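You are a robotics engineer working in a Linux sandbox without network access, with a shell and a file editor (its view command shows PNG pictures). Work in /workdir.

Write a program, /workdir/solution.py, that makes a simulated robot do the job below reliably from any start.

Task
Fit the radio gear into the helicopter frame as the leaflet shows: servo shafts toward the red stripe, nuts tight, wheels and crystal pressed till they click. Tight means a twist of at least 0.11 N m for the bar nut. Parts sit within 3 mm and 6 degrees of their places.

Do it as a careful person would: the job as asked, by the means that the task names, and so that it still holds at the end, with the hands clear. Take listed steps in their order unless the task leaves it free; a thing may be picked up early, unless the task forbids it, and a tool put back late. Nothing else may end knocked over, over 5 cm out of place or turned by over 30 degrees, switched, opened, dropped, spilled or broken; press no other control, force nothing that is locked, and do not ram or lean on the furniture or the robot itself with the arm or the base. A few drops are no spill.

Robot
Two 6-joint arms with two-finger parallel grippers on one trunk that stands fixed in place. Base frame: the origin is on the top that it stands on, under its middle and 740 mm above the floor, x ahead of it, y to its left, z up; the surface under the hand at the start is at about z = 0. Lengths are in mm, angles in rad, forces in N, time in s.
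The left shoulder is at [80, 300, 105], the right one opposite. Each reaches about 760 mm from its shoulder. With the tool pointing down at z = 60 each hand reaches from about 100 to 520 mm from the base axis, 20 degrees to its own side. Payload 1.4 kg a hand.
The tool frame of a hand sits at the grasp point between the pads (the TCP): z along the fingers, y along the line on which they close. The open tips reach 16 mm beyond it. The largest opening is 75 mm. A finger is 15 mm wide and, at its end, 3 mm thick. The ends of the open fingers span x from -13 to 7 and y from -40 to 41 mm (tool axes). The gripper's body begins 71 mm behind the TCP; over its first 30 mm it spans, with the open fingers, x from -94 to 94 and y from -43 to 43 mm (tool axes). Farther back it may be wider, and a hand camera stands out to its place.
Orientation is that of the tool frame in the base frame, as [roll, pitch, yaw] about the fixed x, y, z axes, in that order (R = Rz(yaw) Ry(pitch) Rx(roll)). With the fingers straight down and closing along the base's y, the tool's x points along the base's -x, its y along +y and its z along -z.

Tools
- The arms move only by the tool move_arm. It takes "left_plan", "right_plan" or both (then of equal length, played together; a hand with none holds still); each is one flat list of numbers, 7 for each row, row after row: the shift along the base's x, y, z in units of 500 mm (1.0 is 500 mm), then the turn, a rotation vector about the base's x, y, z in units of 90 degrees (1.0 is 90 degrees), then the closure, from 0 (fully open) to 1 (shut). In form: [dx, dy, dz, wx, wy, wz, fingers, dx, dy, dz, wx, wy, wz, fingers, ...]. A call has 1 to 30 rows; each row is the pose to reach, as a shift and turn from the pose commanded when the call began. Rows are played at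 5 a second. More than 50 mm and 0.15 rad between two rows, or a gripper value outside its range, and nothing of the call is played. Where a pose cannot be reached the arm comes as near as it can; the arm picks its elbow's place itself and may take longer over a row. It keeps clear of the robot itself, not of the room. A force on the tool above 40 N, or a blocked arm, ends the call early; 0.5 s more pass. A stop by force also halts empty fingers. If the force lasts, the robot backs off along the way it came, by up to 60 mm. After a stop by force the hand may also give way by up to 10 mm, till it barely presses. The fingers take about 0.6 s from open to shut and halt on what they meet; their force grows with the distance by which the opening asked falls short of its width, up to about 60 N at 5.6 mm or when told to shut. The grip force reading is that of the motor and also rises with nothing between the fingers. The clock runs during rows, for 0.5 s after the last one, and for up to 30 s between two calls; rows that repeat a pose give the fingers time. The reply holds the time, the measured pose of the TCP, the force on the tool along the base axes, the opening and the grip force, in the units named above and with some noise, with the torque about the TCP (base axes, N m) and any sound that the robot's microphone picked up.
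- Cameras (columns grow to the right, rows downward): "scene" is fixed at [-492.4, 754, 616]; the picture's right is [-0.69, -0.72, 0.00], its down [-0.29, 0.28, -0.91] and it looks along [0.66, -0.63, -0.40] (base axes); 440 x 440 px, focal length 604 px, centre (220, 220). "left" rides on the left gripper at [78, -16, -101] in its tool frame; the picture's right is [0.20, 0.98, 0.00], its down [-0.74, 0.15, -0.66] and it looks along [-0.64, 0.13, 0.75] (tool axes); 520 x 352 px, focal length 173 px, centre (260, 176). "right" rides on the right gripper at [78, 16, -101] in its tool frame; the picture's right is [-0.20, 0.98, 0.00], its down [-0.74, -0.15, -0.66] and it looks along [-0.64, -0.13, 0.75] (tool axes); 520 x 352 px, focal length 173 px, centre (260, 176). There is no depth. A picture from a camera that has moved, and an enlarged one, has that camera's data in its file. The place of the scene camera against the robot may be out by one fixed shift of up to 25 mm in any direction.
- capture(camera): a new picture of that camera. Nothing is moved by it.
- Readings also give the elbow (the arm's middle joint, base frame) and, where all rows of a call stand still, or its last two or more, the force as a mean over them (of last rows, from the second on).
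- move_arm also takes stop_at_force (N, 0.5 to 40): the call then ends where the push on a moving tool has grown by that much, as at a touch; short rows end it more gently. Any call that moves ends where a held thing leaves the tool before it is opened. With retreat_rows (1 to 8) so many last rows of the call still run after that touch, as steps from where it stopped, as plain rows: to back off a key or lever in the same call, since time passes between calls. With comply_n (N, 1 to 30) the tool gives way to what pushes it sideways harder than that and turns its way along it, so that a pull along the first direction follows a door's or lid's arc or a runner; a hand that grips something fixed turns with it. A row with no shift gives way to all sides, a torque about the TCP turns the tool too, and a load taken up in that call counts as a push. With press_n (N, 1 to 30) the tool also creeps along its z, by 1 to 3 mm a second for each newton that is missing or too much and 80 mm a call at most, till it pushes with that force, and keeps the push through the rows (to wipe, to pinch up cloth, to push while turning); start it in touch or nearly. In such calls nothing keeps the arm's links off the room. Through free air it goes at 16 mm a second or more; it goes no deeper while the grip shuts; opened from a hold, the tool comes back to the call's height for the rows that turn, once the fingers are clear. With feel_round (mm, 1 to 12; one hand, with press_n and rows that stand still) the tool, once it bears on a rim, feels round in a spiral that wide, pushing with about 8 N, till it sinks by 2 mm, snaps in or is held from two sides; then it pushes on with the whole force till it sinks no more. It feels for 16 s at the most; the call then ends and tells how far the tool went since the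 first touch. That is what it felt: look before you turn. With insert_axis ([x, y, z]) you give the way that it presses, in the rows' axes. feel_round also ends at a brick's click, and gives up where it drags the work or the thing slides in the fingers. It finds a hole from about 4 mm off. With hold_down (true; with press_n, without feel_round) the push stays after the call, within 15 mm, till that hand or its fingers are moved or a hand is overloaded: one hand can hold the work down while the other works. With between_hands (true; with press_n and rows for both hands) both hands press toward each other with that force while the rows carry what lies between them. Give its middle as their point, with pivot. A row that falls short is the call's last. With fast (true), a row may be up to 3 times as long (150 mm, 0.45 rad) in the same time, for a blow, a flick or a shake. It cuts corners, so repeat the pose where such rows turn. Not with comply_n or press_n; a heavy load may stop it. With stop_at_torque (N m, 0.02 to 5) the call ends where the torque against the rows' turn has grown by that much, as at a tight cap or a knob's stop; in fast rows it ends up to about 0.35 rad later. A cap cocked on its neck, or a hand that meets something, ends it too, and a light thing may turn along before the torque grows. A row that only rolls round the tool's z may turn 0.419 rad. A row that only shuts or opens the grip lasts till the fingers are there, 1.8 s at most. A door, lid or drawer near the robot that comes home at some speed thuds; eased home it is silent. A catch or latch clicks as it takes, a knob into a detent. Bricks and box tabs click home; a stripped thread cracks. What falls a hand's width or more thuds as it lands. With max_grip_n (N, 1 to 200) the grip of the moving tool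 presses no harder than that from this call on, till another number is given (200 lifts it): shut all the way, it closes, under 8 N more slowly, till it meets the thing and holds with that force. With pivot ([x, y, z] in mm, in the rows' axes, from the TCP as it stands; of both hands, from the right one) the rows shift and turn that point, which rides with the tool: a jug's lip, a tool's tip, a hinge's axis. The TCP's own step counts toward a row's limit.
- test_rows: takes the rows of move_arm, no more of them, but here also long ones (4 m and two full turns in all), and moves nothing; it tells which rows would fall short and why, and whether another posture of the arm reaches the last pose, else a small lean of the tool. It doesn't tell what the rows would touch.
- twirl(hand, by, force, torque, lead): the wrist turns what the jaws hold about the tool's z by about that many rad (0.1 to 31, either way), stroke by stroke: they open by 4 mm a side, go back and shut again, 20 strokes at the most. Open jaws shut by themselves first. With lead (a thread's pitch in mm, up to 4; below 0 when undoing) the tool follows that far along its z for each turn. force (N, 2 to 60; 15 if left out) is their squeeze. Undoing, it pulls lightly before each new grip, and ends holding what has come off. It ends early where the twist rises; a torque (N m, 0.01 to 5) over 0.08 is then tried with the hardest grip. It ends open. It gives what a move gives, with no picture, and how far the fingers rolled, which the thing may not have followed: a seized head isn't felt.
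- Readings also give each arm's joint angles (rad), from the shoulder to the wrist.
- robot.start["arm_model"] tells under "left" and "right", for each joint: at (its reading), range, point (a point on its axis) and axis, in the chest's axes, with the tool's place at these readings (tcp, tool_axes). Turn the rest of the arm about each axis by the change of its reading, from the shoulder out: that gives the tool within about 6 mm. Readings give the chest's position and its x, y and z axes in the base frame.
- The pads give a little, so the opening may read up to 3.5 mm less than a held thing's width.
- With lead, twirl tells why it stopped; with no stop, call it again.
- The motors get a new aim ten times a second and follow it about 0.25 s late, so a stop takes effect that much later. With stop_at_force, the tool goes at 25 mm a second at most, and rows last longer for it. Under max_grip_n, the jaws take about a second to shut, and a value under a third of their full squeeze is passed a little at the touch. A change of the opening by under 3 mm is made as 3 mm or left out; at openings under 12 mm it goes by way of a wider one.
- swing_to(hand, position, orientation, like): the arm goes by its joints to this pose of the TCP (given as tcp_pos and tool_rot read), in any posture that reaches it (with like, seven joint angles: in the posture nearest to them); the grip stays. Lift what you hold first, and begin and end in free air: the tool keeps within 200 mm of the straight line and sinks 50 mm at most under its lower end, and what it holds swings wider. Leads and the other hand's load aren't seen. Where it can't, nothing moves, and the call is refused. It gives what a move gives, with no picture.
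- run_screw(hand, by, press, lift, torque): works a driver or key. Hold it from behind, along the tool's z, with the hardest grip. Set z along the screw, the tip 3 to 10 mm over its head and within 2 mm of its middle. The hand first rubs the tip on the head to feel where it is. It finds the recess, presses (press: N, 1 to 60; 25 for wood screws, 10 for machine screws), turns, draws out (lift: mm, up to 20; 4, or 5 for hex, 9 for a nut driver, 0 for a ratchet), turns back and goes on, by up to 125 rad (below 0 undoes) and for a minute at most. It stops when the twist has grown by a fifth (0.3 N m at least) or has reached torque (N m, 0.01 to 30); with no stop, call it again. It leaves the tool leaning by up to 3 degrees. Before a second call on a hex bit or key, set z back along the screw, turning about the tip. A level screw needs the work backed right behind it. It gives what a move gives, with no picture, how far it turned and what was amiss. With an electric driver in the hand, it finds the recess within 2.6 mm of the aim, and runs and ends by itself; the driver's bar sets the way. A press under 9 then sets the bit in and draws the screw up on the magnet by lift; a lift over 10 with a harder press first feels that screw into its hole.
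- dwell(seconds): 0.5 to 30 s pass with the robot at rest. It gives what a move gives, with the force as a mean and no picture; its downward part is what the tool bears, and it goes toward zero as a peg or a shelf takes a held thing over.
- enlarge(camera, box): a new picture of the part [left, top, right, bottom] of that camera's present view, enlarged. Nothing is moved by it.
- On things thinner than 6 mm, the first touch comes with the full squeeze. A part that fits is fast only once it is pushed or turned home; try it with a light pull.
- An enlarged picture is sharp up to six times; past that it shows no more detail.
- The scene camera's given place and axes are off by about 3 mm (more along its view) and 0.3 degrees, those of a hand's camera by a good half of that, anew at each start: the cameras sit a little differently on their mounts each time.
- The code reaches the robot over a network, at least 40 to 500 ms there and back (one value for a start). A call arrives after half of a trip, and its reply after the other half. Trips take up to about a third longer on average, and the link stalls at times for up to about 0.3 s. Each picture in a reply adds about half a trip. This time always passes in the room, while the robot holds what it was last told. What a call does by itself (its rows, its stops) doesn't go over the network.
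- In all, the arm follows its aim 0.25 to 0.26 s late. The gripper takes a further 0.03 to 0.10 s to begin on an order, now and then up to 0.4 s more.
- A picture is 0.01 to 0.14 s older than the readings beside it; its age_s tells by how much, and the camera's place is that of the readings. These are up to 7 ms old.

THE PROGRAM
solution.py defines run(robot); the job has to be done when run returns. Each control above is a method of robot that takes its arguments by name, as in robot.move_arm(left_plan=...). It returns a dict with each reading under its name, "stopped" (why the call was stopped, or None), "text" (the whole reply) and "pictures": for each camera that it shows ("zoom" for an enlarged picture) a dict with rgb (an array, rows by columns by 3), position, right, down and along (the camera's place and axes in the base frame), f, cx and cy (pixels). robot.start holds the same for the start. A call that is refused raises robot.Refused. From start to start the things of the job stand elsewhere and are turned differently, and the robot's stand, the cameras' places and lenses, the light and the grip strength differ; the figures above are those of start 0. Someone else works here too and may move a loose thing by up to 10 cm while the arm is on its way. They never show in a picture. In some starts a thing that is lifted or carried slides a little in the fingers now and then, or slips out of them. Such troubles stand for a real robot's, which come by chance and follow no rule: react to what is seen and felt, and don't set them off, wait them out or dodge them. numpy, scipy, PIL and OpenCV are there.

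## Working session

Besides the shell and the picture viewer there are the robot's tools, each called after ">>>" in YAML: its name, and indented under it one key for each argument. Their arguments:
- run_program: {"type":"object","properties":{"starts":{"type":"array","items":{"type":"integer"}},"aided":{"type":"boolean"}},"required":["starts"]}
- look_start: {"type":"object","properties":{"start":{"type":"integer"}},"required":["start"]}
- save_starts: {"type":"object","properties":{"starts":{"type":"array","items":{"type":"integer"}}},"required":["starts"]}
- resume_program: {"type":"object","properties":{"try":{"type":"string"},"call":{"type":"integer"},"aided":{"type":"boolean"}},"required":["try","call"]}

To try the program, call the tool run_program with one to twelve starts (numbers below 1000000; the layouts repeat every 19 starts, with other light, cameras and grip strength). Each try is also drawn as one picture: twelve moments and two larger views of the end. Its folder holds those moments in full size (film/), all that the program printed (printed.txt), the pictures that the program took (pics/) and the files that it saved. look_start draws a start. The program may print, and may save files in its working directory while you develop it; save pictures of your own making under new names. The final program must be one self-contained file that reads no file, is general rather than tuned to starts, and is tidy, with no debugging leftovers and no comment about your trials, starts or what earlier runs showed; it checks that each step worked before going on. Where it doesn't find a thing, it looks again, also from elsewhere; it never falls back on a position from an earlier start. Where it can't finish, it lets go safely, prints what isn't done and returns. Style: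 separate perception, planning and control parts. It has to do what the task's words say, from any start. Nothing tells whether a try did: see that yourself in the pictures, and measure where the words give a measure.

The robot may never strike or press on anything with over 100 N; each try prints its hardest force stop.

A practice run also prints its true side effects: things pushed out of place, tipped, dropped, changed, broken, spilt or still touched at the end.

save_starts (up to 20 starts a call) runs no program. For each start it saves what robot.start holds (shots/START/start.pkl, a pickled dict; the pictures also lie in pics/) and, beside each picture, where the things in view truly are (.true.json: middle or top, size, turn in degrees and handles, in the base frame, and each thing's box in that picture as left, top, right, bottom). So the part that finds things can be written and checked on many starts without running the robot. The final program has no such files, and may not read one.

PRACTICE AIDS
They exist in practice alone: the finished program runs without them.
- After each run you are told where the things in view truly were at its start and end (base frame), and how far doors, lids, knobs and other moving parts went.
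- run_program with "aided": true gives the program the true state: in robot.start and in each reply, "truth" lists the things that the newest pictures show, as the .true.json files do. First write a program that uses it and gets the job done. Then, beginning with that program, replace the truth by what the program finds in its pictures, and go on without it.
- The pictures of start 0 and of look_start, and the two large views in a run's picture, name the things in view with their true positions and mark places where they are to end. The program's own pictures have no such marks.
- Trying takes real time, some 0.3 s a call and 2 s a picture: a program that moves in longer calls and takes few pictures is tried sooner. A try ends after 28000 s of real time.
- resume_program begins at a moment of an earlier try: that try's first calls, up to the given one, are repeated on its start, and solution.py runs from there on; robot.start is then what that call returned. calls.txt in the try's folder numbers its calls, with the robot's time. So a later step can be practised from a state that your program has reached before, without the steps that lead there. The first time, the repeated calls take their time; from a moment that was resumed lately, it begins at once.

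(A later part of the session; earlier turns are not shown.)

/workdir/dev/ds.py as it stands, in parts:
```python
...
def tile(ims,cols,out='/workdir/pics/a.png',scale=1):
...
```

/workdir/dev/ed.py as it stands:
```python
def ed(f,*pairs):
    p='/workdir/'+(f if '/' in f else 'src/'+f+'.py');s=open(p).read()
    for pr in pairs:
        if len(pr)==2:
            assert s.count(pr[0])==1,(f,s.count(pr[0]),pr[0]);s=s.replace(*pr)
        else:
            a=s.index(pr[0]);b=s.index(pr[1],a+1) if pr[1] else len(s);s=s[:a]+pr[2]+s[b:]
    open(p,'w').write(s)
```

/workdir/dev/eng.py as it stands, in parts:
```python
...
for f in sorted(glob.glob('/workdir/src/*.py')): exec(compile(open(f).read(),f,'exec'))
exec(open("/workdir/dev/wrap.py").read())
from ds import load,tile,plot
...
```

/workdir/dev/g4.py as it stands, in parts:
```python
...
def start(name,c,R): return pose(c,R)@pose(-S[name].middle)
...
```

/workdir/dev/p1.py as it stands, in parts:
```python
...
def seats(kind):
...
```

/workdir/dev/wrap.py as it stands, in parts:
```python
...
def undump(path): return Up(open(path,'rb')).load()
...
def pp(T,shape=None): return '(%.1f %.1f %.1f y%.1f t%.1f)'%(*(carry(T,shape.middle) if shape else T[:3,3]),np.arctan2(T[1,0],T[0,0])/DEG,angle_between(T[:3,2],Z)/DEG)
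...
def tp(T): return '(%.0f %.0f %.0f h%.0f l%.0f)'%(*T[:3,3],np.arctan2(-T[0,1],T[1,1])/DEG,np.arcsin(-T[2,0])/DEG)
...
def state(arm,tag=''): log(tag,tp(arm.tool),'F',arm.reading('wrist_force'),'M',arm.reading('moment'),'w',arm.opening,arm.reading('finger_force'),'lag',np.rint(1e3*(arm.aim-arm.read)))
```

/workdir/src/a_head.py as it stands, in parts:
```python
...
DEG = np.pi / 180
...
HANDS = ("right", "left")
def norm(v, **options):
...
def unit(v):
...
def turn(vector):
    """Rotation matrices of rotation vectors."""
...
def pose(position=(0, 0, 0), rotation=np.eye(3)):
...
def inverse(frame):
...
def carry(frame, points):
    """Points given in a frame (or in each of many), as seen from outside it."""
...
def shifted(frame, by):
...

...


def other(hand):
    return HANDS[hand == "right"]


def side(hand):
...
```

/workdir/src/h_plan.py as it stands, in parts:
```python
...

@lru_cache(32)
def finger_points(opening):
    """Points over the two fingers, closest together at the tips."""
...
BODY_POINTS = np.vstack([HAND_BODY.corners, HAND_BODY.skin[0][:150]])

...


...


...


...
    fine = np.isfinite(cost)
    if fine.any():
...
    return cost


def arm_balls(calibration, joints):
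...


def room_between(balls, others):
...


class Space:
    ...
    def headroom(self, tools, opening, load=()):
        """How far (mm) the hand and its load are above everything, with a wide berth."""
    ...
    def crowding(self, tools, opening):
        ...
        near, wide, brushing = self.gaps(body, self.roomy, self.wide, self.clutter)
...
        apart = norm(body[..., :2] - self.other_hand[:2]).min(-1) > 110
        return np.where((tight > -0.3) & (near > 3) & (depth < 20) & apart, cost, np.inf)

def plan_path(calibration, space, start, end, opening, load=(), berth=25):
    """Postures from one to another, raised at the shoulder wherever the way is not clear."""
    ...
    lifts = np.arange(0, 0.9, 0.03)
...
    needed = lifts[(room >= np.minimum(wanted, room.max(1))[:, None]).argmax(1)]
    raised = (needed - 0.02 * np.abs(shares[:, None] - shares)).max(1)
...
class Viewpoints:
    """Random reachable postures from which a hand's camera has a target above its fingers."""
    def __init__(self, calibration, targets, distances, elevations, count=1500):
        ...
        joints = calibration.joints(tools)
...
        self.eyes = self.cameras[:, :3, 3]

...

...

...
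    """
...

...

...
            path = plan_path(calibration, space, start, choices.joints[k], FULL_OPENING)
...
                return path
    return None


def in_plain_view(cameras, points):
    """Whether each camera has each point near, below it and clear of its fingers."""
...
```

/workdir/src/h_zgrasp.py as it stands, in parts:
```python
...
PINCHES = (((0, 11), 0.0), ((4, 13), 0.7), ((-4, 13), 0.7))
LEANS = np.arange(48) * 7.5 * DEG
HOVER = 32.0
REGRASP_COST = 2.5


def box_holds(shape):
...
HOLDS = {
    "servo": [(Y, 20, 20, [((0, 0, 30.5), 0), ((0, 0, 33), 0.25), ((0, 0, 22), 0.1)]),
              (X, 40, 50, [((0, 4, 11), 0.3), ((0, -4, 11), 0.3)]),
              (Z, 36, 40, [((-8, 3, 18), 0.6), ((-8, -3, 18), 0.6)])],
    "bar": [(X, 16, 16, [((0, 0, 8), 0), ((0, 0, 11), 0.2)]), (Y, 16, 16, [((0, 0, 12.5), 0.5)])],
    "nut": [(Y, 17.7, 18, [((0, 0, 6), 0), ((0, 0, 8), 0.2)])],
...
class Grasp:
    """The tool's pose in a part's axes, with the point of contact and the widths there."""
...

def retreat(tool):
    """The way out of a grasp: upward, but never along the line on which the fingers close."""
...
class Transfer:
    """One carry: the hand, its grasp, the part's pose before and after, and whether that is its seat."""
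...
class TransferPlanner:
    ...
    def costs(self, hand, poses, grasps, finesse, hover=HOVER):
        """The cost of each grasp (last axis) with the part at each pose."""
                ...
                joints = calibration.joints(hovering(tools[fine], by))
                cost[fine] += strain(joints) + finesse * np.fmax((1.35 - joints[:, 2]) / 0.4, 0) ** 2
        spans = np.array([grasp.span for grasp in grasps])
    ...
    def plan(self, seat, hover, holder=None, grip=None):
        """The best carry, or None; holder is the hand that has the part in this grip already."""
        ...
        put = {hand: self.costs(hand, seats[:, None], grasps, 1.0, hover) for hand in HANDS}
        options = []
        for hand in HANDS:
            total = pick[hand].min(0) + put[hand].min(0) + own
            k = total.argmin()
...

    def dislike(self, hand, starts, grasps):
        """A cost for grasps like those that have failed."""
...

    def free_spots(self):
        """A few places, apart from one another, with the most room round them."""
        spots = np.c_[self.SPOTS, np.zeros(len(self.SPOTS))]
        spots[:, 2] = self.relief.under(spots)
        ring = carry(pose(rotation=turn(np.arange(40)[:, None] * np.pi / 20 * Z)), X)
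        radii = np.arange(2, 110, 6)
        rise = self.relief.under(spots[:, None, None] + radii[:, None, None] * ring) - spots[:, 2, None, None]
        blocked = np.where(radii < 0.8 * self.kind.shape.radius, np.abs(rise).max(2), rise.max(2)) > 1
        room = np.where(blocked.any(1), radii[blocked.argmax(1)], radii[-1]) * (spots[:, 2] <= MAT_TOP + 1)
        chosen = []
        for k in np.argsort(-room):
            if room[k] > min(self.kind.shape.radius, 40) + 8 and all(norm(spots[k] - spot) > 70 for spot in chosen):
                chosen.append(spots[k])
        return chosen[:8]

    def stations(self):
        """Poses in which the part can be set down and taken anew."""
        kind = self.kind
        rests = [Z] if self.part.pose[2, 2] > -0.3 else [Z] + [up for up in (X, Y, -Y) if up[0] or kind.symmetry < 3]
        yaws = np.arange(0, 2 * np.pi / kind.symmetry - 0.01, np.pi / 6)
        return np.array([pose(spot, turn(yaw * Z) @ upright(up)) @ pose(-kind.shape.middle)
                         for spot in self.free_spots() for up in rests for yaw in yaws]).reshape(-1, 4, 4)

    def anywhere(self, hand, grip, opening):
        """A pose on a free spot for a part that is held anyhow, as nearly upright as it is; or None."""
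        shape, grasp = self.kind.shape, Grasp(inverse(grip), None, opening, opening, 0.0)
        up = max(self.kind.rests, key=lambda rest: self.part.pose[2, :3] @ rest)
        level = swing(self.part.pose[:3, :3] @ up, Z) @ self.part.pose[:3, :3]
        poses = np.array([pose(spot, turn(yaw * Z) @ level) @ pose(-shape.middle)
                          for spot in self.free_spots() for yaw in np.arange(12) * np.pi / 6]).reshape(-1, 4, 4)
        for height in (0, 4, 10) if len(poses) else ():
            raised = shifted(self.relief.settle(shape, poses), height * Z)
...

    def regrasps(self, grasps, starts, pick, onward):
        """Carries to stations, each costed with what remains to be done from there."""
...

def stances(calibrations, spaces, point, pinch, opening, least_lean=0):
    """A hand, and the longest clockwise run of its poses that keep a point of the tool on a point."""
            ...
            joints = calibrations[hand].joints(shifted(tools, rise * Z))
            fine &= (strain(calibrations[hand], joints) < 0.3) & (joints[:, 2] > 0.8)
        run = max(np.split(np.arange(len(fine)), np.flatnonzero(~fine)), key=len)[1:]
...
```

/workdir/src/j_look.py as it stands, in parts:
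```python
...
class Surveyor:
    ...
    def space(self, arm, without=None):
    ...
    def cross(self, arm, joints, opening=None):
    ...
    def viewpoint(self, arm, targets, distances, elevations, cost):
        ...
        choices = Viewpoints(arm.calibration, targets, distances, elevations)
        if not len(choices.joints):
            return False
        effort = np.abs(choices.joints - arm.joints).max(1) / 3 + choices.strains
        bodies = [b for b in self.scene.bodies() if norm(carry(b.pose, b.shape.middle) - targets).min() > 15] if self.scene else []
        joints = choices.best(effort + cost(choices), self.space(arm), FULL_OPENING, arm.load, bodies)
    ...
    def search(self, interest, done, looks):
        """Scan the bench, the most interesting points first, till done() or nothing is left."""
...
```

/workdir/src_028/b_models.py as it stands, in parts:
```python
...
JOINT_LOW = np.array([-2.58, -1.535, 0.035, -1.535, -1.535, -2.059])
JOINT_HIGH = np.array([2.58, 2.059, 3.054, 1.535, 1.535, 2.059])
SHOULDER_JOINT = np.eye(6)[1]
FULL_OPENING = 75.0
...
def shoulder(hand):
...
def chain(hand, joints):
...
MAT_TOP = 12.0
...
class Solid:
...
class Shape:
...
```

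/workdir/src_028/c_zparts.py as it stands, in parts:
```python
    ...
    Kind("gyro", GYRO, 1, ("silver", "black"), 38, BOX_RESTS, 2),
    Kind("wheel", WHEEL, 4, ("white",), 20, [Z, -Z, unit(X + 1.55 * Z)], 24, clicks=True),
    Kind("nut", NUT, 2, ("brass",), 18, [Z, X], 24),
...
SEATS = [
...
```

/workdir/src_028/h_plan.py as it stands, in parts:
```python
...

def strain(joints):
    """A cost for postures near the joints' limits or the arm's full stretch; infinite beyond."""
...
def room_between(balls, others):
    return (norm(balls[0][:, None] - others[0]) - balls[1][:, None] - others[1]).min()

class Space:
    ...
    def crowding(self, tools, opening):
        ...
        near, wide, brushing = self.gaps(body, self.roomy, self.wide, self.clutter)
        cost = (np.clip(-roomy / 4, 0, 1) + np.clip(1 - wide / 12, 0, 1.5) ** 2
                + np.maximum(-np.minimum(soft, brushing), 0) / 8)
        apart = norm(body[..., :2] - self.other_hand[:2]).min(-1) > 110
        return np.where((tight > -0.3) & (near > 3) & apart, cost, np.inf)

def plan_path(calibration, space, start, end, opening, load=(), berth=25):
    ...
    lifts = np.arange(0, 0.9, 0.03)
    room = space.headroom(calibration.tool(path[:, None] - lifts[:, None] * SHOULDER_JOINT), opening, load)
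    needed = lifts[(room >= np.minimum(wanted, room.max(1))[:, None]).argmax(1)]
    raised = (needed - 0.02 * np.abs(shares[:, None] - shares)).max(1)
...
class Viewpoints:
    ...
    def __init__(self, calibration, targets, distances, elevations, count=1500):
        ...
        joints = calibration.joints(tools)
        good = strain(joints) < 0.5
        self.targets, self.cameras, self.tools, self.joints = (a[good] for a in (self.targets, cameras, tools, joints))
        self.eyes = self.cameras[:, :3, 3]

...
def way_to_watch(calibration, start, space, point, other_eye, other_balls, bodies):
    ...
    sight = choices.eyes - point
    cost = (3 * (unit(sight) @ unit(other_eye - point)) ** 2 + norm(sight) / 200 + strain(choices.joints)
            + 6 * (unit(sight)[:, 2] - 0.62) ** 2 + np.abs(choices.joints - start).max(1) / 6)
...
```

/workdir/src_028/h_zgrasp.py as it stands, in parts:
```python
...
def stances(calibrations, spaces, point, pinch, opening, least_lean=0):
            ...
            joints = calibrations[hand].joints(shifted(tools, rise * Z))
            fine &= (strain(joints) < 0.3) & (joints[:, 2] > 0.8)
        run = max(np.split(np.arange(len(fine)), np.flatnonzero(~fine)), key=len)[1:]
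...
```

```bash
cd /workdir && cat > /tmp/e1.py <<'E'
import sys;sys.path.insert(0,'/workdir/dev')
from ed import ed
ed('a_head',('def other(hand):','''def from_segment(points, a, b):
    """The distance of points from the line segment between a and b."""
    along = np.subtract(b, a)
    share = np.clip(((points - a) * along).sum(-1) / (along ** 2).sum(-1), 0, 1)
    return norm(points - a - share[..., None] * along)


def other(hand):'''))
ed('h_plan',('def strain(joints):','def room_between','''# Balls that cover the forearm and the hand, and rods (two ends and a radius) that cover the fixed robot.
HAND_BALLS = np.array([[-44, 0, -160], [-44, 0, -75], [80, 0, -110], [-10, 0, -20.]])
BALL_RADII = np.array([60, 55, 50, 50, 55, 85, 45, 60])
ROBOT_RODS = [((0, 0, 0), (0, 0, 600), 40), ((0, 0, 0), (0, 0, 40), 60),
              *(((60, 300 * way, 0), (60, 300 * way, 105), 60) for way in (1, -1)),
              *(((60, 220 * way, 0), (60, 380 * way, 0), 55) for way in (1, -1))]


def ball_centres(tool, points):
    forearm = np.linspace(points[..., 2, :], points[..., 3, :], 4, axis=-2)
    return np.concatenate([forearm, carry(tool, HAND_BALLS)], -2)


def self_room(hand, joints):
    """How far (mm) the forearm and the hand keep from the trunk, the arms' feet and their own upper arm."""
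    tool, points, _ = chain(hand, joints)
    balls = ball_centres(tool, points)[..., 2:, :]
    rods = ROBOT_RODS + [(points[..., 1:2, :], points[..., 2:3, :], 30)]
    return np.min([(from_segment(balls, a, b) - BALL_RADII[2:] - radius).min(-1) for a, b, radius in rods], 0)


def strain(calibration, joints):
    """A cost for postures near the joints' limits, true or as read, or near the robot itself; infinite beyond."""
    offset = calibration.errors[:6]
    room = np.minimum(joints - np.maximum(offset, 0) - JOINT_LOW, JOINT_HIGH - joints + np.minimum(offset, 0))
    cost = np.where(room.min(-1) > 0.06, (np.maximum(1 - room / 0.25, 0) ** 2).sum(-1), np.inf)
    fine = np.isfinite(cost)
    if fine.any():
        clear = self_room(calibration.hand, joints[fine])
        cost[fine] += np.where(clear > 5, np.maximum(1.2 - clear / 35, 0) ** 2, np.inf)
    return cost


def arm_balls(calibration, joints):
    return carry(calibration.base, ball_centres(*chain(calibration.hand, joints)[:2]))


'''),
('''    return (norm(balls[0][:, None] - others[0]) - balls[1][:, None] - others[1]).min()''',
'''    """The gap between an arm, in one or many postures, and another one."""
    return (norm(balls[..., None, :] - others) - BALL_RADII[:, None] - BALL_RADII).min((-1, -2))'''),
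('''        cost = (np.clip(-roomy / 4, 0, 1) + np.clip(1 - wide / 12, 0, 1.5) ** 2
                + np.maximum(-np.minimum(soft, brushing), 0) / 8)
''','''        depth = np.maximum(-np.minimum(soft, brushing), 0)
        cost = np.clip(-roomy / 4, 0, 1) + np.clip(1 - wide / 12, 0, 1.5) ** 2 + depth / 2
'''),
('(near > 3) & apart, cost','(near > 3) & (depth < 20) & apart, cost'),
('''    room = space.headroom(calibration.tool(path[:, None] - lifts[:, None] * SHOULDER_JOINT), opening, load)
''','''    choices = path[:, None] - lifts[:, None] * SHOULDER_JOINT
    room = np.minimum(space.headroom(calibration.tool(choices), opening, load), self_room(calibration.hand, choices) + berth)
'''),
('''        good = strain(joints) < 0.5
        self.targets, self.cameras, self.tools, self.joints = (a[good] for a in (self.targets, cameras, tools, joints))
''','''        strains = strain(calibration, joints)
        self.targets, self.cameras, self.tools, self.joints, self.strains = (
            values[strains < 0.5] for values in (self.targets, cameras, tools, joints, strains))
'''),
('def way_to_watch','def in_plain_view','''def way_to_watch(calibration, start, space, part, other_eye, other_balls, bodies):
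    """A path to where a hand's camera sees a part across the other camera's line of sight, or None.

    other_balls covers the other arm in each of the postures that it will take meanwhile.
    """
    middle = carry(part.pose, part.shape.middle)
    choices = Viewpoints(calibration, middle, (190, 400), (18, 55), 8000)
    sight = choices.eyes - middle
    cost = (3 * (unit(sight) @ unit(other_eye - middle)) ** 2 + norm(sight) / 200 + choices.strains
            + 6 * (unit(sight)[:, 2] - 0.6) ** 2 + np.abs(choices.joints - start).max(1) / 6)
    points, normals, _ = (values[:30] for values in part.shape.skin)
    facing = np.maximum(normals @ part.pose[:3, :3].T @ sight.T, 1e-6)
    hidden = np.average([cast(bodies, spot, choices.eyes)[0] < 1 for spot in carry(part.pose, points - unit(normals))], 0, facing)

    def apart(joints):
        return np.min([room_between(arm_balls(calibration, joints), balls) for balls in other_balls], 0)

    cost += 6 * hidden + np.maximum(1 - apart(choices.joints) / 60, 0)
    for k in [k for k in np.argsort(cost) if apart(choices.joints[k]) > 25][:200]:
        if space.headroom(choices.tools[k], FULL_OPENING) > 25:
            path = plan_path(calibration, space, start, choices.joints[k], FULL_OPENING)
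            if apart(path).min() > min(15, apart(start) - 1):
                return path
    return None


'''))
ed('j_look',('strain(choices.joints)','choices.strains'))
ed('h_zgrasp',('fine &= (strain(joints) < 0.3)','fine &= (strain(calibrations[hand], joints) < 0.3)'))
E
python3 /tmp/e1.py && echo ok
```

```text
ok
```

```bash
cd /workdir && cat > /tmp/e2.py <<'E'
import sys;sys.path.insert(0,'/workdir/dev')
from ed import ed
ed('h_plan',('''    sight = choices.eyes - middle
''','''    if not len(choices.joints):
        return None
    sight = choices.eyes - middle
'''))
ed('c_zparts',('[Z, -Z, unit(X + 1.55 * Z)]','[Z, -Z, unit(X + 1.55 * Z), X]'))
ed('h_zgrasp',('np.arange(48) * 7.5 * DEG','np.arange(72) * 5 * DEG'),
('@lru_cache\ndef grasps_of','def retreat','''def fouls(points, width):
    """Whether the hand, shutting to a width, would meet one of these points (tool axes) on the way."""
    x, y, z = points.T
    swept = (z < 18) & (x < 8.5) & (x > np.interp(-z, -FINGER[:, 0], FINGER[:, 2]) - 4)
    return (swept & (np.abs(y) > width / 2 + 1)).any() or HAND_BODY.distances(points).min() < 4


@lru_cache
def grasps_of(kind):
    grasps, surface = [], np.vstack([kind.shape.skin[0], kind.shape.edges[:, :3]])
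    for axis, width, span, contacts in HOLDS[kind.name]:
        for closing in [axis] if kind.symmetry > 1 and not axis[2] else [axis, -axis]:
            down = -X if axis[2] else -Z
            axes = turn(LEANS[:, None] * closing) @ np.c_[np.cross(closing, down), closing, down]
            for (contact, cost), ((x, z), extra) in itertools.product(contacts, PINCHES[:3 if width < 25 else 1]):
                grasps += [Grasp(tool, np.array(contact, float), width, span, cost + extra)
                           for tool in pose(contact, axes) @ pose([-x, 0, -z])
                           if not fouls(carry(inverse(tool), surface), width)]
    return np.array(grasps)


'''),
('strain(joints) + finesse','strain(calibration, joints) + finesse'),
('''        options = []
        for hand in HANDS:
            total = pick''','    def dislike','''        ends = {hand: seats[put[hand].argmin(0)] for hand in HANDS}
        onward = {hand: put[hand].min(0) + own for hand in HANDS}

        def cheapest(costs, poses, final):
            hand = min(HANDS, key=lambda hand: (pick[hand] + costs[hand]).min())
            total = pick[hand] + costs[hand]
            twin, k = np.unravel_index(total.argmin(), total.shape)
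            return Transfer(hand, grasps[k], starts[twin], poses[hand][k], final, total.min())

        best = cheapest(onward, ends, True)
        if min(c.min() for c in pick.values()) + min(c.min() for c in onward.values()) + REGRASP_COST < best.cost:
            best = min(best, cheapest(*self.detours(grasps, own, onward), False), key=lambda transfer: transfer.cost)
        return best if np.isfinite(best.cost) else None

'''),
('    def free_spots','    def anywhere','''    def free_spots(self):
        """A few level places, apart from one another, with much room round them."""
        radius = self.kind.shape.radius
        spots = np.c_[self.SPOTS, np.zeros(len(self.SPOTS))]
        spots[:, 2] = self.relief.under(spots)
        radii = np.arange(2, 110, 6)
        rings = radii[:, None, None] * carry(pose(rotation=turn(np.arange(40)[:, None] * np.pi / 20 * Z)), X)
        heights = np.maximum(self.relief.heights, self.spaces["right"].clutter)
        rise = heights[self.relief.cells(spots[:, None, None] + rings)] - spots[:, 2, None, None]
        blocked = np.where(radii < min(radius + 12, 36), np.abs(rise).max(2), rise.max(2)) > 1
        room = np.where(blocked.any(1), radii[blocked.argmax(1)], radii[-1]) * (spots[:, 2] <= MAT_TOP + 1)
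        away = np.min([norm(spots - carry(c.base, shoulder(hand))) for hand, c in self.calibrations.items()], 0)
        chosen = []
        for k in np.argsort(np.abs(away - 380) / 8 - np.minimum(room, radius + 50) - 2 * spots[:, 2]):
            if room[k] > min(radius, 40) + 8 and all(norm(spots[k] - spot) > 65 for spot in chosen):
                chosen.append(spots[k])
        return chosen[:8]

    def stations(self):
        """Poses in which the part can be set down: upright, as it lies, or on a side if it is upside down."""
        kind, up_now = self.kind, self.part.pose[2, :3] @ self.kind.twins[:, :3, :3]
        as_it_lies = max(kind.rests, key=lambda up: (up_now @ up).max())
        rests = [up for up in kind.rests if up[2] == 1 or up is as_it_lies or as_it_lies[2] < 0 and up[2] == 0]
        poses = np.array([pose(spot, turn(yaw * DEG * Z) @ upright(up)) @ pose(-kind.shape.middle)
                          for spot in self.free_spots() for up in rests
                          for yaw in range(0, 180 if up[2] == 1 and kind.symmetry > 1 else 360, 30)]).reshape(-1, 4, 4)
        poses = self.relief.settle(kind.shape, poses)
        below = self.spaces["right"].roomy[self.relief.cells(carry(poses, kind.shape.skin[0]))]
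        return poses[np.ptp(below, 1) < 1]

'''),
('    def regrasps','def stances','''    def detours(self, grasps, own, onward):
        """For each hand and grasp: the cost of going on by way of stations, and where to let go first."""
        stations = self.stations()
        twins = self.kind.twins[::max(1, self.kind.symmetry // 2)]
        take, leave = np.full((2, len(HANDS), len(stations) + 1, len(grasps)), np.inf)
        ends = np.zeros(leave.shape + (4, 4), np.float32)
        for k, station in enumerate(stations):
            releases, tilt_cost = self.releases(station @ twins, grasps)
            for h, hand in enumerate(HANDS):
                cost = self.costs(hand, releases, grasps, 0.2)
                take[h, k] = cost[0].min(0) + own
                cost = (cost + tilt_cost).reshape(-1, len(grasps))
                leave[h, k] = cost.min(0) + REGRASP_COST + norm(station[:3, 3] - self.part.middle) / 500
                ends[h, k] = releases.reshape(-1, len(grasps), 4, 4)[cost.argmin(0), np.arange(len(grasps))]
        direct, detour = np.array([onward[hand] for hand in HANDS])[:, None], leave + np.inf
        for _ in range(4):
            remaining = (take + np.minimum(direct, detour.min(1, keepdims=True))).min((0, 2))
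            detour = leave + np.minimum(remaining, UNKNOWN_WAY_COST)[:, None]
        first = np.take_along_axis(ends, detour.argmin(1)[:, None, :, None, None], 1)[:, 0].astype(float)
        return dict(zip(HANDS, detour.min(1))), dict(zip(HANDS, first))

    def releases(self, poses, grasps):
        """For each tilt, pose and grasp: the part tipped about the closing line, so little that it falls back."""
        shape, middle = self.kind.shape, pose(self.kind.shape.middle)
        corners = carry(poses[0], shape.corners)
        safe = min(0.6 * np.arctan2(min(shape.high[:2] - shape.low[:2]), np.ptp(corners[:, 2])), 0.4)
        shares = np.array([0, 0.5, -0.5, 1, -1] if poses[0, 2, 2] - self.part.pose[2, 2] > 0.5 else [0])
        closing = np.array([grasp.tool[:3, 1] for grasp in grasps])
        tipped = (poses @ middle)[:, None] @ pose(rotation=turn(safe * shares[:, None, None, None] * closing)) @ inverse(middle)
        lowest = (tipped[..., 2, :3] @ shape.corners.T).min(-1) + tipped[..., 2, 3]
        return shifted(tipped, (corners[:, 2].min() - lowest)[..., None] * Z), 1.5 * shares[:, None, None] ** 2


'''),
('REGRASP_COST = 2.5\n','REGRASP_COST = 2.5\nUNKNOWN_WAY_COST = 25.0\n'))
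E
python3 /tmp/e2.py && cat > dev/w6.py <<'E'
from eng import *
for d in sorted(glob.glob('../runs/%s*'%sys.argv[1])):
    S=undump(sorted(glob.glob(d+'/d/*state.pkl'))[0]);print(d[-3:],len(S.scene.parts))
    for seat in SEATS:
        t=time.time();op=[(p,S.plan(p,seat,[])) for p in S.loose(seat.kind)]
        if not op: continue
        p,r=min(op,key=lambda o:o[1].cost if o[1] else 99)
        if not r or not r.final or r.cost>3: print('  ',seat.kind.name,pp(p.pose),r and (r.hand,r.final,round(float(r.cost),1),r.grasp.width,tp(r.start@r.grasp.tool),tp(r.end@r.grasp.tool),pp(r.end)[-6:]),'%.0fs'%(time.time()-t))
        p.seat=seat;p.pose=seat.pose
E
cd dev && time python3 w6.py 028
```

```text
190 16
   gyro (18.5 206.5 26.1 y152.5 t65.2) ('left', False, 4.8, np.float64(40.0), '(44 207 49 h-7 l0)', '(-111 57 50 h30 l54)', 't11.5)') 5s
   crystal (5.3 165.9 15.0 y-17.1 t87.7) ('left', False, 4.9, 12, '(-17 173 28 h-17 l48)', '(-152 20 36 h180 l-40)', ' t0.0)') 5s
191 16
   servo (-0.3 -253.4 11.8 y-104.8 t0.1) ('right', False, 3.8, 20, '(-0 -253 53 h75 l0)', '(-175 -140 54 h-30 l-0)', ' t0.0)') 1s
   servo (-289.5 138.5 33.6 y-110.7 t104.9) None 0s
   nut (-239.8 -160.4 8.9 y171.9 t90.0) ('left', False, 4.4, 17.7, '(-234 -161 20 h-7 l0)', '(-140 -100 32 h-150 l0)', 't90.0)') 3s
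   wheel (-397.5 -171.6 -0.1 y-148.7 t0.0) ('right', True, 6.0, 23, '(-399 -179 17 h76 l50)', '(2 -120 83 h-0 l50)', ' t0.0)') 0s
   crystal (-86.4 -47.7 15.0 y-44.7 t87.7) ('right', True, 4.2, 12, '(-100 -34 29 h135 l-28)', '(16 64 64 h-0 l60)', ' t0.0)') 5s
192 14
   servo (46.9 -215.0 11.9 y175.0 t0.0) ('right', False, 5.3, 20, '(44 -215 53 h-5 l15)', '(-106 -118 53 h-60 l15)', ' t0.0)') 7s
   servo (-131.8 -299.4 9.1 y-18.4 t89.5) ('right', False, 10.7, 40, '(-134 -307 24 h72 l-16)', '(-168 -132 37 h-60 l-15)', 't90.0)') 6s
   bar (-243.2 48.0 8.0 y-87.3 t90.0) ('right', False, 11.5, 16, '(-258 51 21 h168 l5)', '(-169 -4 33 h-30 l5)', 't90.0)') 1s
   wheel (-335.0 -210.8 0.0 y-33.9 t0.0) None 0s
   crystal (-102.5 75.1 15.0 y124.4 t87.7) ('left', False, 6.6, 12, '(-91 58 29 h-56 l2)', '(-184 55 29 h-150 l2)', 't87.7)') 5s
193 16
   servo (-47.0 -251.3 11.9 y146.6 t0.0) ('right', False, 4.0, 20, '(-47 -251 53 h-33 l-0)', '(-105 -120 54 h150 l-0)', ' t0.0)') 4s
   servo (27.3 -214.3 11.8 y-177.5 t0.0) ('right', False, 5.2, 20, '(25 -214 53 h2 l10)', '(-104 -242 53 h120 l10)', ' t0.0)') 3s
   servo (74.6 -279.9 11.9 y119.1 t0.0) ('right', False, 4.3, 20, '(74 -278 45 h119 l-10)', '(-103 -241 45 h-30 l-10)', ' t0.0)') 1s
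   nut (-320.1 -237.8 0.0 y108.8 t0.0) None 0s
   crystal (-110.0 212.6 15.0 y156.3 t87.7) ('left', False, 6.9, 12, '(-91 204 29 h-24 l2)', '(-184 75 29 h-150 l2)', 't87.7)') 4s
194 14
   gyro (15.9 206.2 29.6 y147.1 t79.7) ('left', False, 5.4, np.float64(34.0), '(30 192 45 h89 l-1)', '(-118 247 43 h-30 l5)', 't90.0)') 4s
   crystal (-76.2 146.3 15.0 y0.9 t87.7) ('left', False, 5.2, 12, '(-100 146 28 h1 l48)', '(-146 190 37 h-120 l-35)', ' t4.8)') 5s
195 15
   servo (-55.6 -199.8 12.0 y-0.6 t0.0) ('left', True, 3.3, 20, '(-61 -200 55 h-1 l40)', '(-5 0 69 h-0 l40)', ' t0.0)') 8s
   servo (77.2 -261.0 11.9 y170.7 t0.0) ('right', False, 5.4, 20, '(74 -260 53 h-9 l20)', '(-103 -243 53 h120 l20)', ' t0.0)') 7s
   servo (-104.4 -301.2 10.0 y165.8 t90.0) ('right', False, 11.8, 40, '(-107 -310 25 h76 l-10)', '(-164 -246 37 h-30 l-10)', 't90.0)') 5s
   crystal (-92.1 99.7 15.0 y-154.6 t87.7) ('left', False, 6.9, 12, '(-81 105 29 h25 l2)', '(-140 202 29 h90 l2)', 't87.7)') 5s
196 16
   servo (45.5 -216.1 12.0 y-28.1 t0.0) ('right', True, 3.3, 20, '(40 -213 55 h-28 l45)', '(-6 0 69 h-0 l45)', ' t0.0)') 5s
   servo (-108.3 -239.5 11.9 y89.4 t0.0) ('right', True, 3.1, 20, '(-108 -241 56 h89 l10)', '(-2 -120 70 h-0 l10)', ' t0.0)') 0s
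   nut (-227.1 -228.8 9.0 y-138.9 t90.0) ('right', False, 6.2, 17.7, '(-236 -232 22 h45 l-14)', '(-178 -239 35 h-30 l-15)', 't90.0)') 3s
   wheel (129.2 -300.1 8.8 y128.5 t60.7) ('right', True, 3.4, 23, '(123 -303 25 h23 l26)', '(12 -90 80 h-75 l-35)', ' t0.0)') 3s
   crystal (-114.5 206.7 15.0 y-99.9 t87.7) ('left', False, 5.9, 12, '(-111 225 29 h80 l-23)', '(-146 210 33 h-60 l55)', ' t9.6)') 5s
197 16
   servo (30.4 -261.2 11.9 y-0.3 t0.1) ('right', True, 3.1, 20, '(25 -261 55 h-0 l40)', '(-5 0 69 h-0 l40)', ' t0.0)') 6s
   servo (-15.3 -217.9 11.9 y166.7 t0.0) ('right', False, 3.7, 20, '(-16 -218 53 h-13 l5)', '(-105 -219 53 h-60 l5)', ' t0.0)') 2s
   bar (-227.1 190.8 7.9 y170.6 t25.3) None 0s
   wheel (-219.8 -159.3 7.9 y-82.6 t66.9) ('right', True, 3.1, 23, '(-233 -160 20 h-5 l31)', '(11 -126 82 h-75 l-35)', ' t0.0)') 0s
   crystal (-102.5 141.1 15.0 y-172.3 t87.7) ('left', False, 6.8, 12, '(-82 144 29 h8 l2)', '(-184 75 29 h-150 l2)', 't87.7)') 5s
real	2m56.927s
user	2m56.000s
sys	0m0.632s
```

```bash
cd /workdir/dev && cat > w7.py <<'E'
from eng import *
o=sum([pickle.load(open(f,'rb')) for f in glob.glob('../runs/031*/tr.pkl')],[])
FP=finger_points(75)[::3];P=[];H=[]
for hand,path,oq,t in o:
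    m=re.search(r'\(row (\d+): ([^;]*)',t);n=int(m[1])-1 if m else 30
    T,J,_=chain(hand,path);p=np.concatenate([carry(T,np.vstack([BODY_POINTS,FP])),np.linspace(J[:,1],J[:,2],6,axis=1),np.linspace(J[:,2],J[:,3],6,axis=1)],1)*[1,side(hand),1]
    P.append(p[4:n].astype(np.float32))
    if m and 'body' in m[2] and n>5: H.append(p[n])
P=np.concatenate(P);H=np.array(H);nb=len(BODY_POINTS);nf=nb+len(FP)
for name,c in (('trunk',(0,0)),('own',(60,300)),('other',(60,-300))):
    for part,sl in (('body',slice(0,nb)),('fing',slice(nb,nf)),('axis',slice(nf+2,None))):
        p=P[:,sl].reshape(-1,3);r=norm(p[:,:2]-c)
        print(name,part,[int(r[(p[:,2]>z)&(p[:,2]<z+25)].min(initial=999)) for z in range(0,450,25)])
E
python3 w7.py
```

```text
trunk body [97, 84, 40, 15, 3, 4, 4, 1, 2, 1, 0, 2, 1, 22, 27, 85, 142, 179]
trunk fing [59, 51, 43, 21, 19, 9, 10, 8, 8, 8, 52, 146, 311, 406, 466, 505, 557, 583]
trunk axis [999, 999, 999, 999, 999, 466, 80, 69, 76, 76, 45, 24, 16, 38, 34, 61, 154, 205]
own body [76, 69, 61, 34, 27, 2, 3, 2, 2, 0, 2, 4, 10, 4, 13, 50, 95, 145]
own fing [37, 55, 58, 59, 63, 57, 55, 54, 74, 105, 147, 201, 250, 335, 448, 499, 480, 534]
own axis [999, 999, 999, 999, 999, 258, 59, 26, 0, 43, 0, 0, 0, 0, 0, 0, 48, 95]
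other body [248, 119, 107, 94, 91, 60, 50, 32, 40, 46, 49, 69, 113, 130, 146, 189, 358, 420]
other fing [122, 92, 76, 60, 59, 47, 52, 56, 62, 67, 142, 277, 380, 492, 504, 572, 629, 667]
other axis [999, 999, 999, 999, 999, 650, 328, 296, 221, 186, 150, 144, 154, 163, 169, 181, 376, 441]
```

View /workdir/start0/pics/000_scene.png

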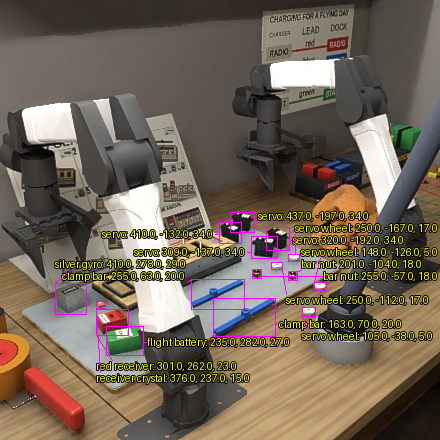

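```bash
cd /workdir/dev && cat > w8.py <<'E'
from eng import *
o=sum([pickle.load(open(f,'rb')) for f in glob.glob('../runs/031*/tr.pkl')],[])
Q=[];Lb=[]
for hand,path,oq,t in o:
    m=re.search(r'\(row (\d+): ([^;]*)',t);n=int(m[1])-1 if m else 30
    path=path*[side(hand),1,1,1,side(hand),side(hand)]
    Q+=list(path[4:n]);Lb+=[0]*len(path[4:n])
    if m and 'body' in m[2] and n>5: Q.append(path[n]);Lb.append(1)
Q=np.array(Q);Lb=np.array(Lb);k=(self_room('left',Q)<40)|(Lb==1);Q,Lb=Q[k],Lb[k];print(len(Q),Lb.sum())
T,J,_=chain('left',Q)
def cyl(p,c,r,h): 
    a=norm(p[...,:2]-c)-r;b=p[...,2]-h;return np.hypot(np.maximum(a,0),np.maximum(b,0))+np.minimum(np.maximum(a,b),0)
def model(x,sep=False):
    b=x[:20].reshape(5,4);c=np.vstack([b[:,:3],b[:,:3]*[1,-1,1]]);r=np.tile(b[:,3],2);p=carry(T,c)
    D=np.stack([cyl(p,(0,0),x[20],x[21]),cyl(p,(60,300),x[22],x[23]),cyl(p,(60,-300),x[22],x[23]),from_segment(p,J[:,1:2],J[:,2:3])-x[24],
      norm(np.maximum(np.abs(np.abs(p)*[0,1,0]+p*[1,0,1]-[60,300,0])-x[25:28],0))])-r
    return D if sep else D.min((0,2))
x0=np.array([-44,0,-160,45, -70,20,-72,40, -15,20,-72,40, 75,0,-110,35, -10,25,-15,25, 60,45,45,130,45, 40,100,10.])
def res(x):
    d=model(x);return np.r_[np.where(Lb==1,3*np.maximum(d+2,0),np.maximum(-d,0))/3,(x-x0)/8]
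r=least_squares(res,x0,loss='soft_l1',diff_step=None,x_scale=5,max_nfev=80);x=r.x
print(x[:20].reshape(5,4).round(),x[20:].round())
for y in (x0,x):
    d=model(y);print(np.percentile(d[Lb==1],[5,50,90,97,100]),np.percentile(d[Lb==0],[0,1,5]))
D=model(x,True)[:,Lb==1];print(np.bincount(D.min(2).argmin(0)),np.bincount(D.min(0).argmin(1)%5))
E
python3 w8.py
```

```text
3372 220
[[ -55.    1. -163.   60.]
 [ -73.   35.  -65.   49.]
 [  -2.   54.  -59.   35.]
 [  76.    1. -103.   37.]
 [ -19.   12.  -15.   62.]] [ 19. 101.  27. 144.  28.  19.  91.  38.]
[-25.22   2.34  40.22  62.81 103.81] [-36.85 -18.67  -1.77]
[-23.34  -6.54   4.45  11.03  42.08] [-30.48 -11.58  -1.4 ]
[62 11  0 90 57] [ 3 40 38 55 84]
```

```bash
cd /workdir && cat > /tmp/e3.py <<'E'
import sys;sys.path.insert(0,'/workdir/dev')
from ed import ed
ed('c_shapes',('''drum(-5, 0, 70, (0, 600), "black")])''','''
               Solid(drum(20, 0, 80, (40, 600), "black").corners @ [X, Y, Z - 0.45 * X], "black")])'''),
 ('(0, 45), "black"), \n','(0, 45), "black"),\n'))
ed('h_plan',('((0, 0, 0), (0, 0, 600), 40)','((0, 0, 50), (-250, 0, 600), 40)'),
('np.where(clear > 5, np.maximum(1.2 - clear / 35, 0) ** 2, np.inf)','np.where(clear > -50, np.maximum(1.2 - clear / 35, 0) ** 2, np.inf)'),
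('"""How far (mm) the forearm and the hand keep from','"""How far (mm), at the least, the forearm and the hand keep from'))
ed('h_zgrasp',('(lean < 62 * DEG)','(lean < (62 if finesse < 1 else 47) * DEG)'),
('grasps, 1.0, hover)','grasps, 1.0 + self.kind.clicks, hover)'))
E
python3 /tmp/e3.py && cat > dev/w9.py <<'E'
from eng import *
for n,name,at in ((192,'wheel',(-335,-210)),(193,'nut',(-320,-238)),(197,'bar',(-227,190)),(191,'wheel',(-397,-171))):
    S=undump(sorted(glob.glob('../runs/028_start%d/d/*state.pkl'%n))[0])
    p=min(S.scene.of_kind(KINDS[name]),key=lambda p:norm(p.middle[:2]-at));seat=[s for s in SEATS if s.kind is p.kind][-1]
    for q in S.scene.others(p):
        if [s.kind for s in SEATS].index(q.kind)<=SEATS.index(seat): S.scene.parts.remove(q)
    r=S.plan(p,seat,[]);print(n,name,carry(inverse(S.arms['left'].calibration.base),p.middle),[(q.kind.name,pp(q.pose)) for q in S.scene.others(p) if norm(q.middle-p.middle)<90])
    if r: print(r.hand,r.final,round(float(r.cost),1),tp(r.start@r.grasp.tool),tp(r.end@r.grasp.tool),self_room(r.hand,S.arms[r.hand].calibration.joints(r.start@r.grasp.tool)))
E
cd dev; python3 w9.py
```

```text
192 wheel [  90.97 -140.1     5.26] []
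right True 4.0 (-333 -208 18 h56 l-20) (6 -118 83 h150 l-20) -5.096784965016042
193 nut [  99.98 -167.09    6.83] []
right True 4.7 (-316 -235 18 h34 l-25) (-26 -64 88 h-75 l-25) -11.919309044778316
197 bar [191.53 261.33  13.37] [('battery', '(-149.8 177.0 11.8 y-0.1 t0.0)')]
left False 10.6 (-237 187 27 h-99 l-21) (-177 37 33 h-120 l-20) -18.868184152259232
191 wheel [   3.66 -106.48    1.04] []
right True 6.4 (-399 -178 18 h76 l45) (3 -120 84 h-0 l45) 2.480630126739783
```

```bash
cd /workdir && ./lg 028:194 440 470 | cut -c1-170 | grep -v glide; python3 - <<'E'
import pickle,glob,collections,re
o=pickle.load(open(glob.glob('/workdir/runs/031*/tr.pkl')[0],'rb'))
print(collections.Counter(re.sub(r'[\d.]+','N',t[3])[:60] for t in o).most_common(3))
E
cd dev; python3 sh.py 028_start194:448 028_start194:354 028_start194:1118 028_start194:1646 028_start190:931 
```

```text
440 * release
443 gauge [-0.17 0.03 0.24 0.1 -0.02 0.01] 0.83 97
444 gauge [-0.43 -0.2 -0.06 -0.01 0.05 -0.09] 0.9 205
444 track bar 2 (27.2 -60.7 54.4 y-0.1 t0.6) 0.9 385 moved 1.78
444 INSTALLED bar ['(27.2 -60.7 54.4 y-0.1 t0.6)']
444 plan bar ('left', True, (0.96), [0.0, 0.0, 11.0], 16, '(-261 43 28 h-166 l17)', '(-28 -56 76 h-90 l22)', '(-27.5 -60.0 54.5 y0.0 t0.0)')
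448 locate bar 1 (-259.7 53.3 14.2 y100.5 t4.9) sup 0.90 agr 0.97 sh 0.98 m 1.05 True
448 SETBACK the part is not where it was ['install', 'supply', 'deliver', 'pick']
448 * recover
452 plan bar ('right', True, (0.9), [0.0, 0.0, 8.0], 16, '(-266 52 23 h10 l35)', '(-28 -66 72 h90 l30)', '(-27.5 -60.0 54.5 y180.0 t0.0)')
457 locate bar 1 (-247.0 53.6 15.0 y103.1 t16.3) sup 0.67 agr 0.86 sh 1.00 m 0.78 True
457 SETBACK the part is not where it was ['install', 'supply', 'deliver', 'pick']
457 * recover
461 plan bar ('left', True, (1.5), [0.0, 0.0, 11.0], 16, '(-252 49 27 h13 l29)', '(-28 -56 76 h-90 l22)', '(-27.5 -60.0 54.5 y0.0 t0.0)')
465 locate bar 1 (-253.8 55.5 16.3 y100.2 t6.8) sup 0.92 agr 0.85 sh 0.91 m 1.13 True
465 SETBACK the part is not where it was ['install', 'supply', 'deliver', 'pick']
465 * recover
469 plan bar ('left', True, (1.08), [0.0, 0.0, 11.0], 16, '(-259 55 29 h10 l29)', '(-28 -56 76 h-90 l22)', '(-27.5 -60.0 54.5 y0.0 t0.0)')
[('every row is in reach', 258), ('left hand would fall short: row N (row N: the arm would meet', 16), ('left hand would fall short: row N, N, N, N, N (row N: the ar', 14)]
```

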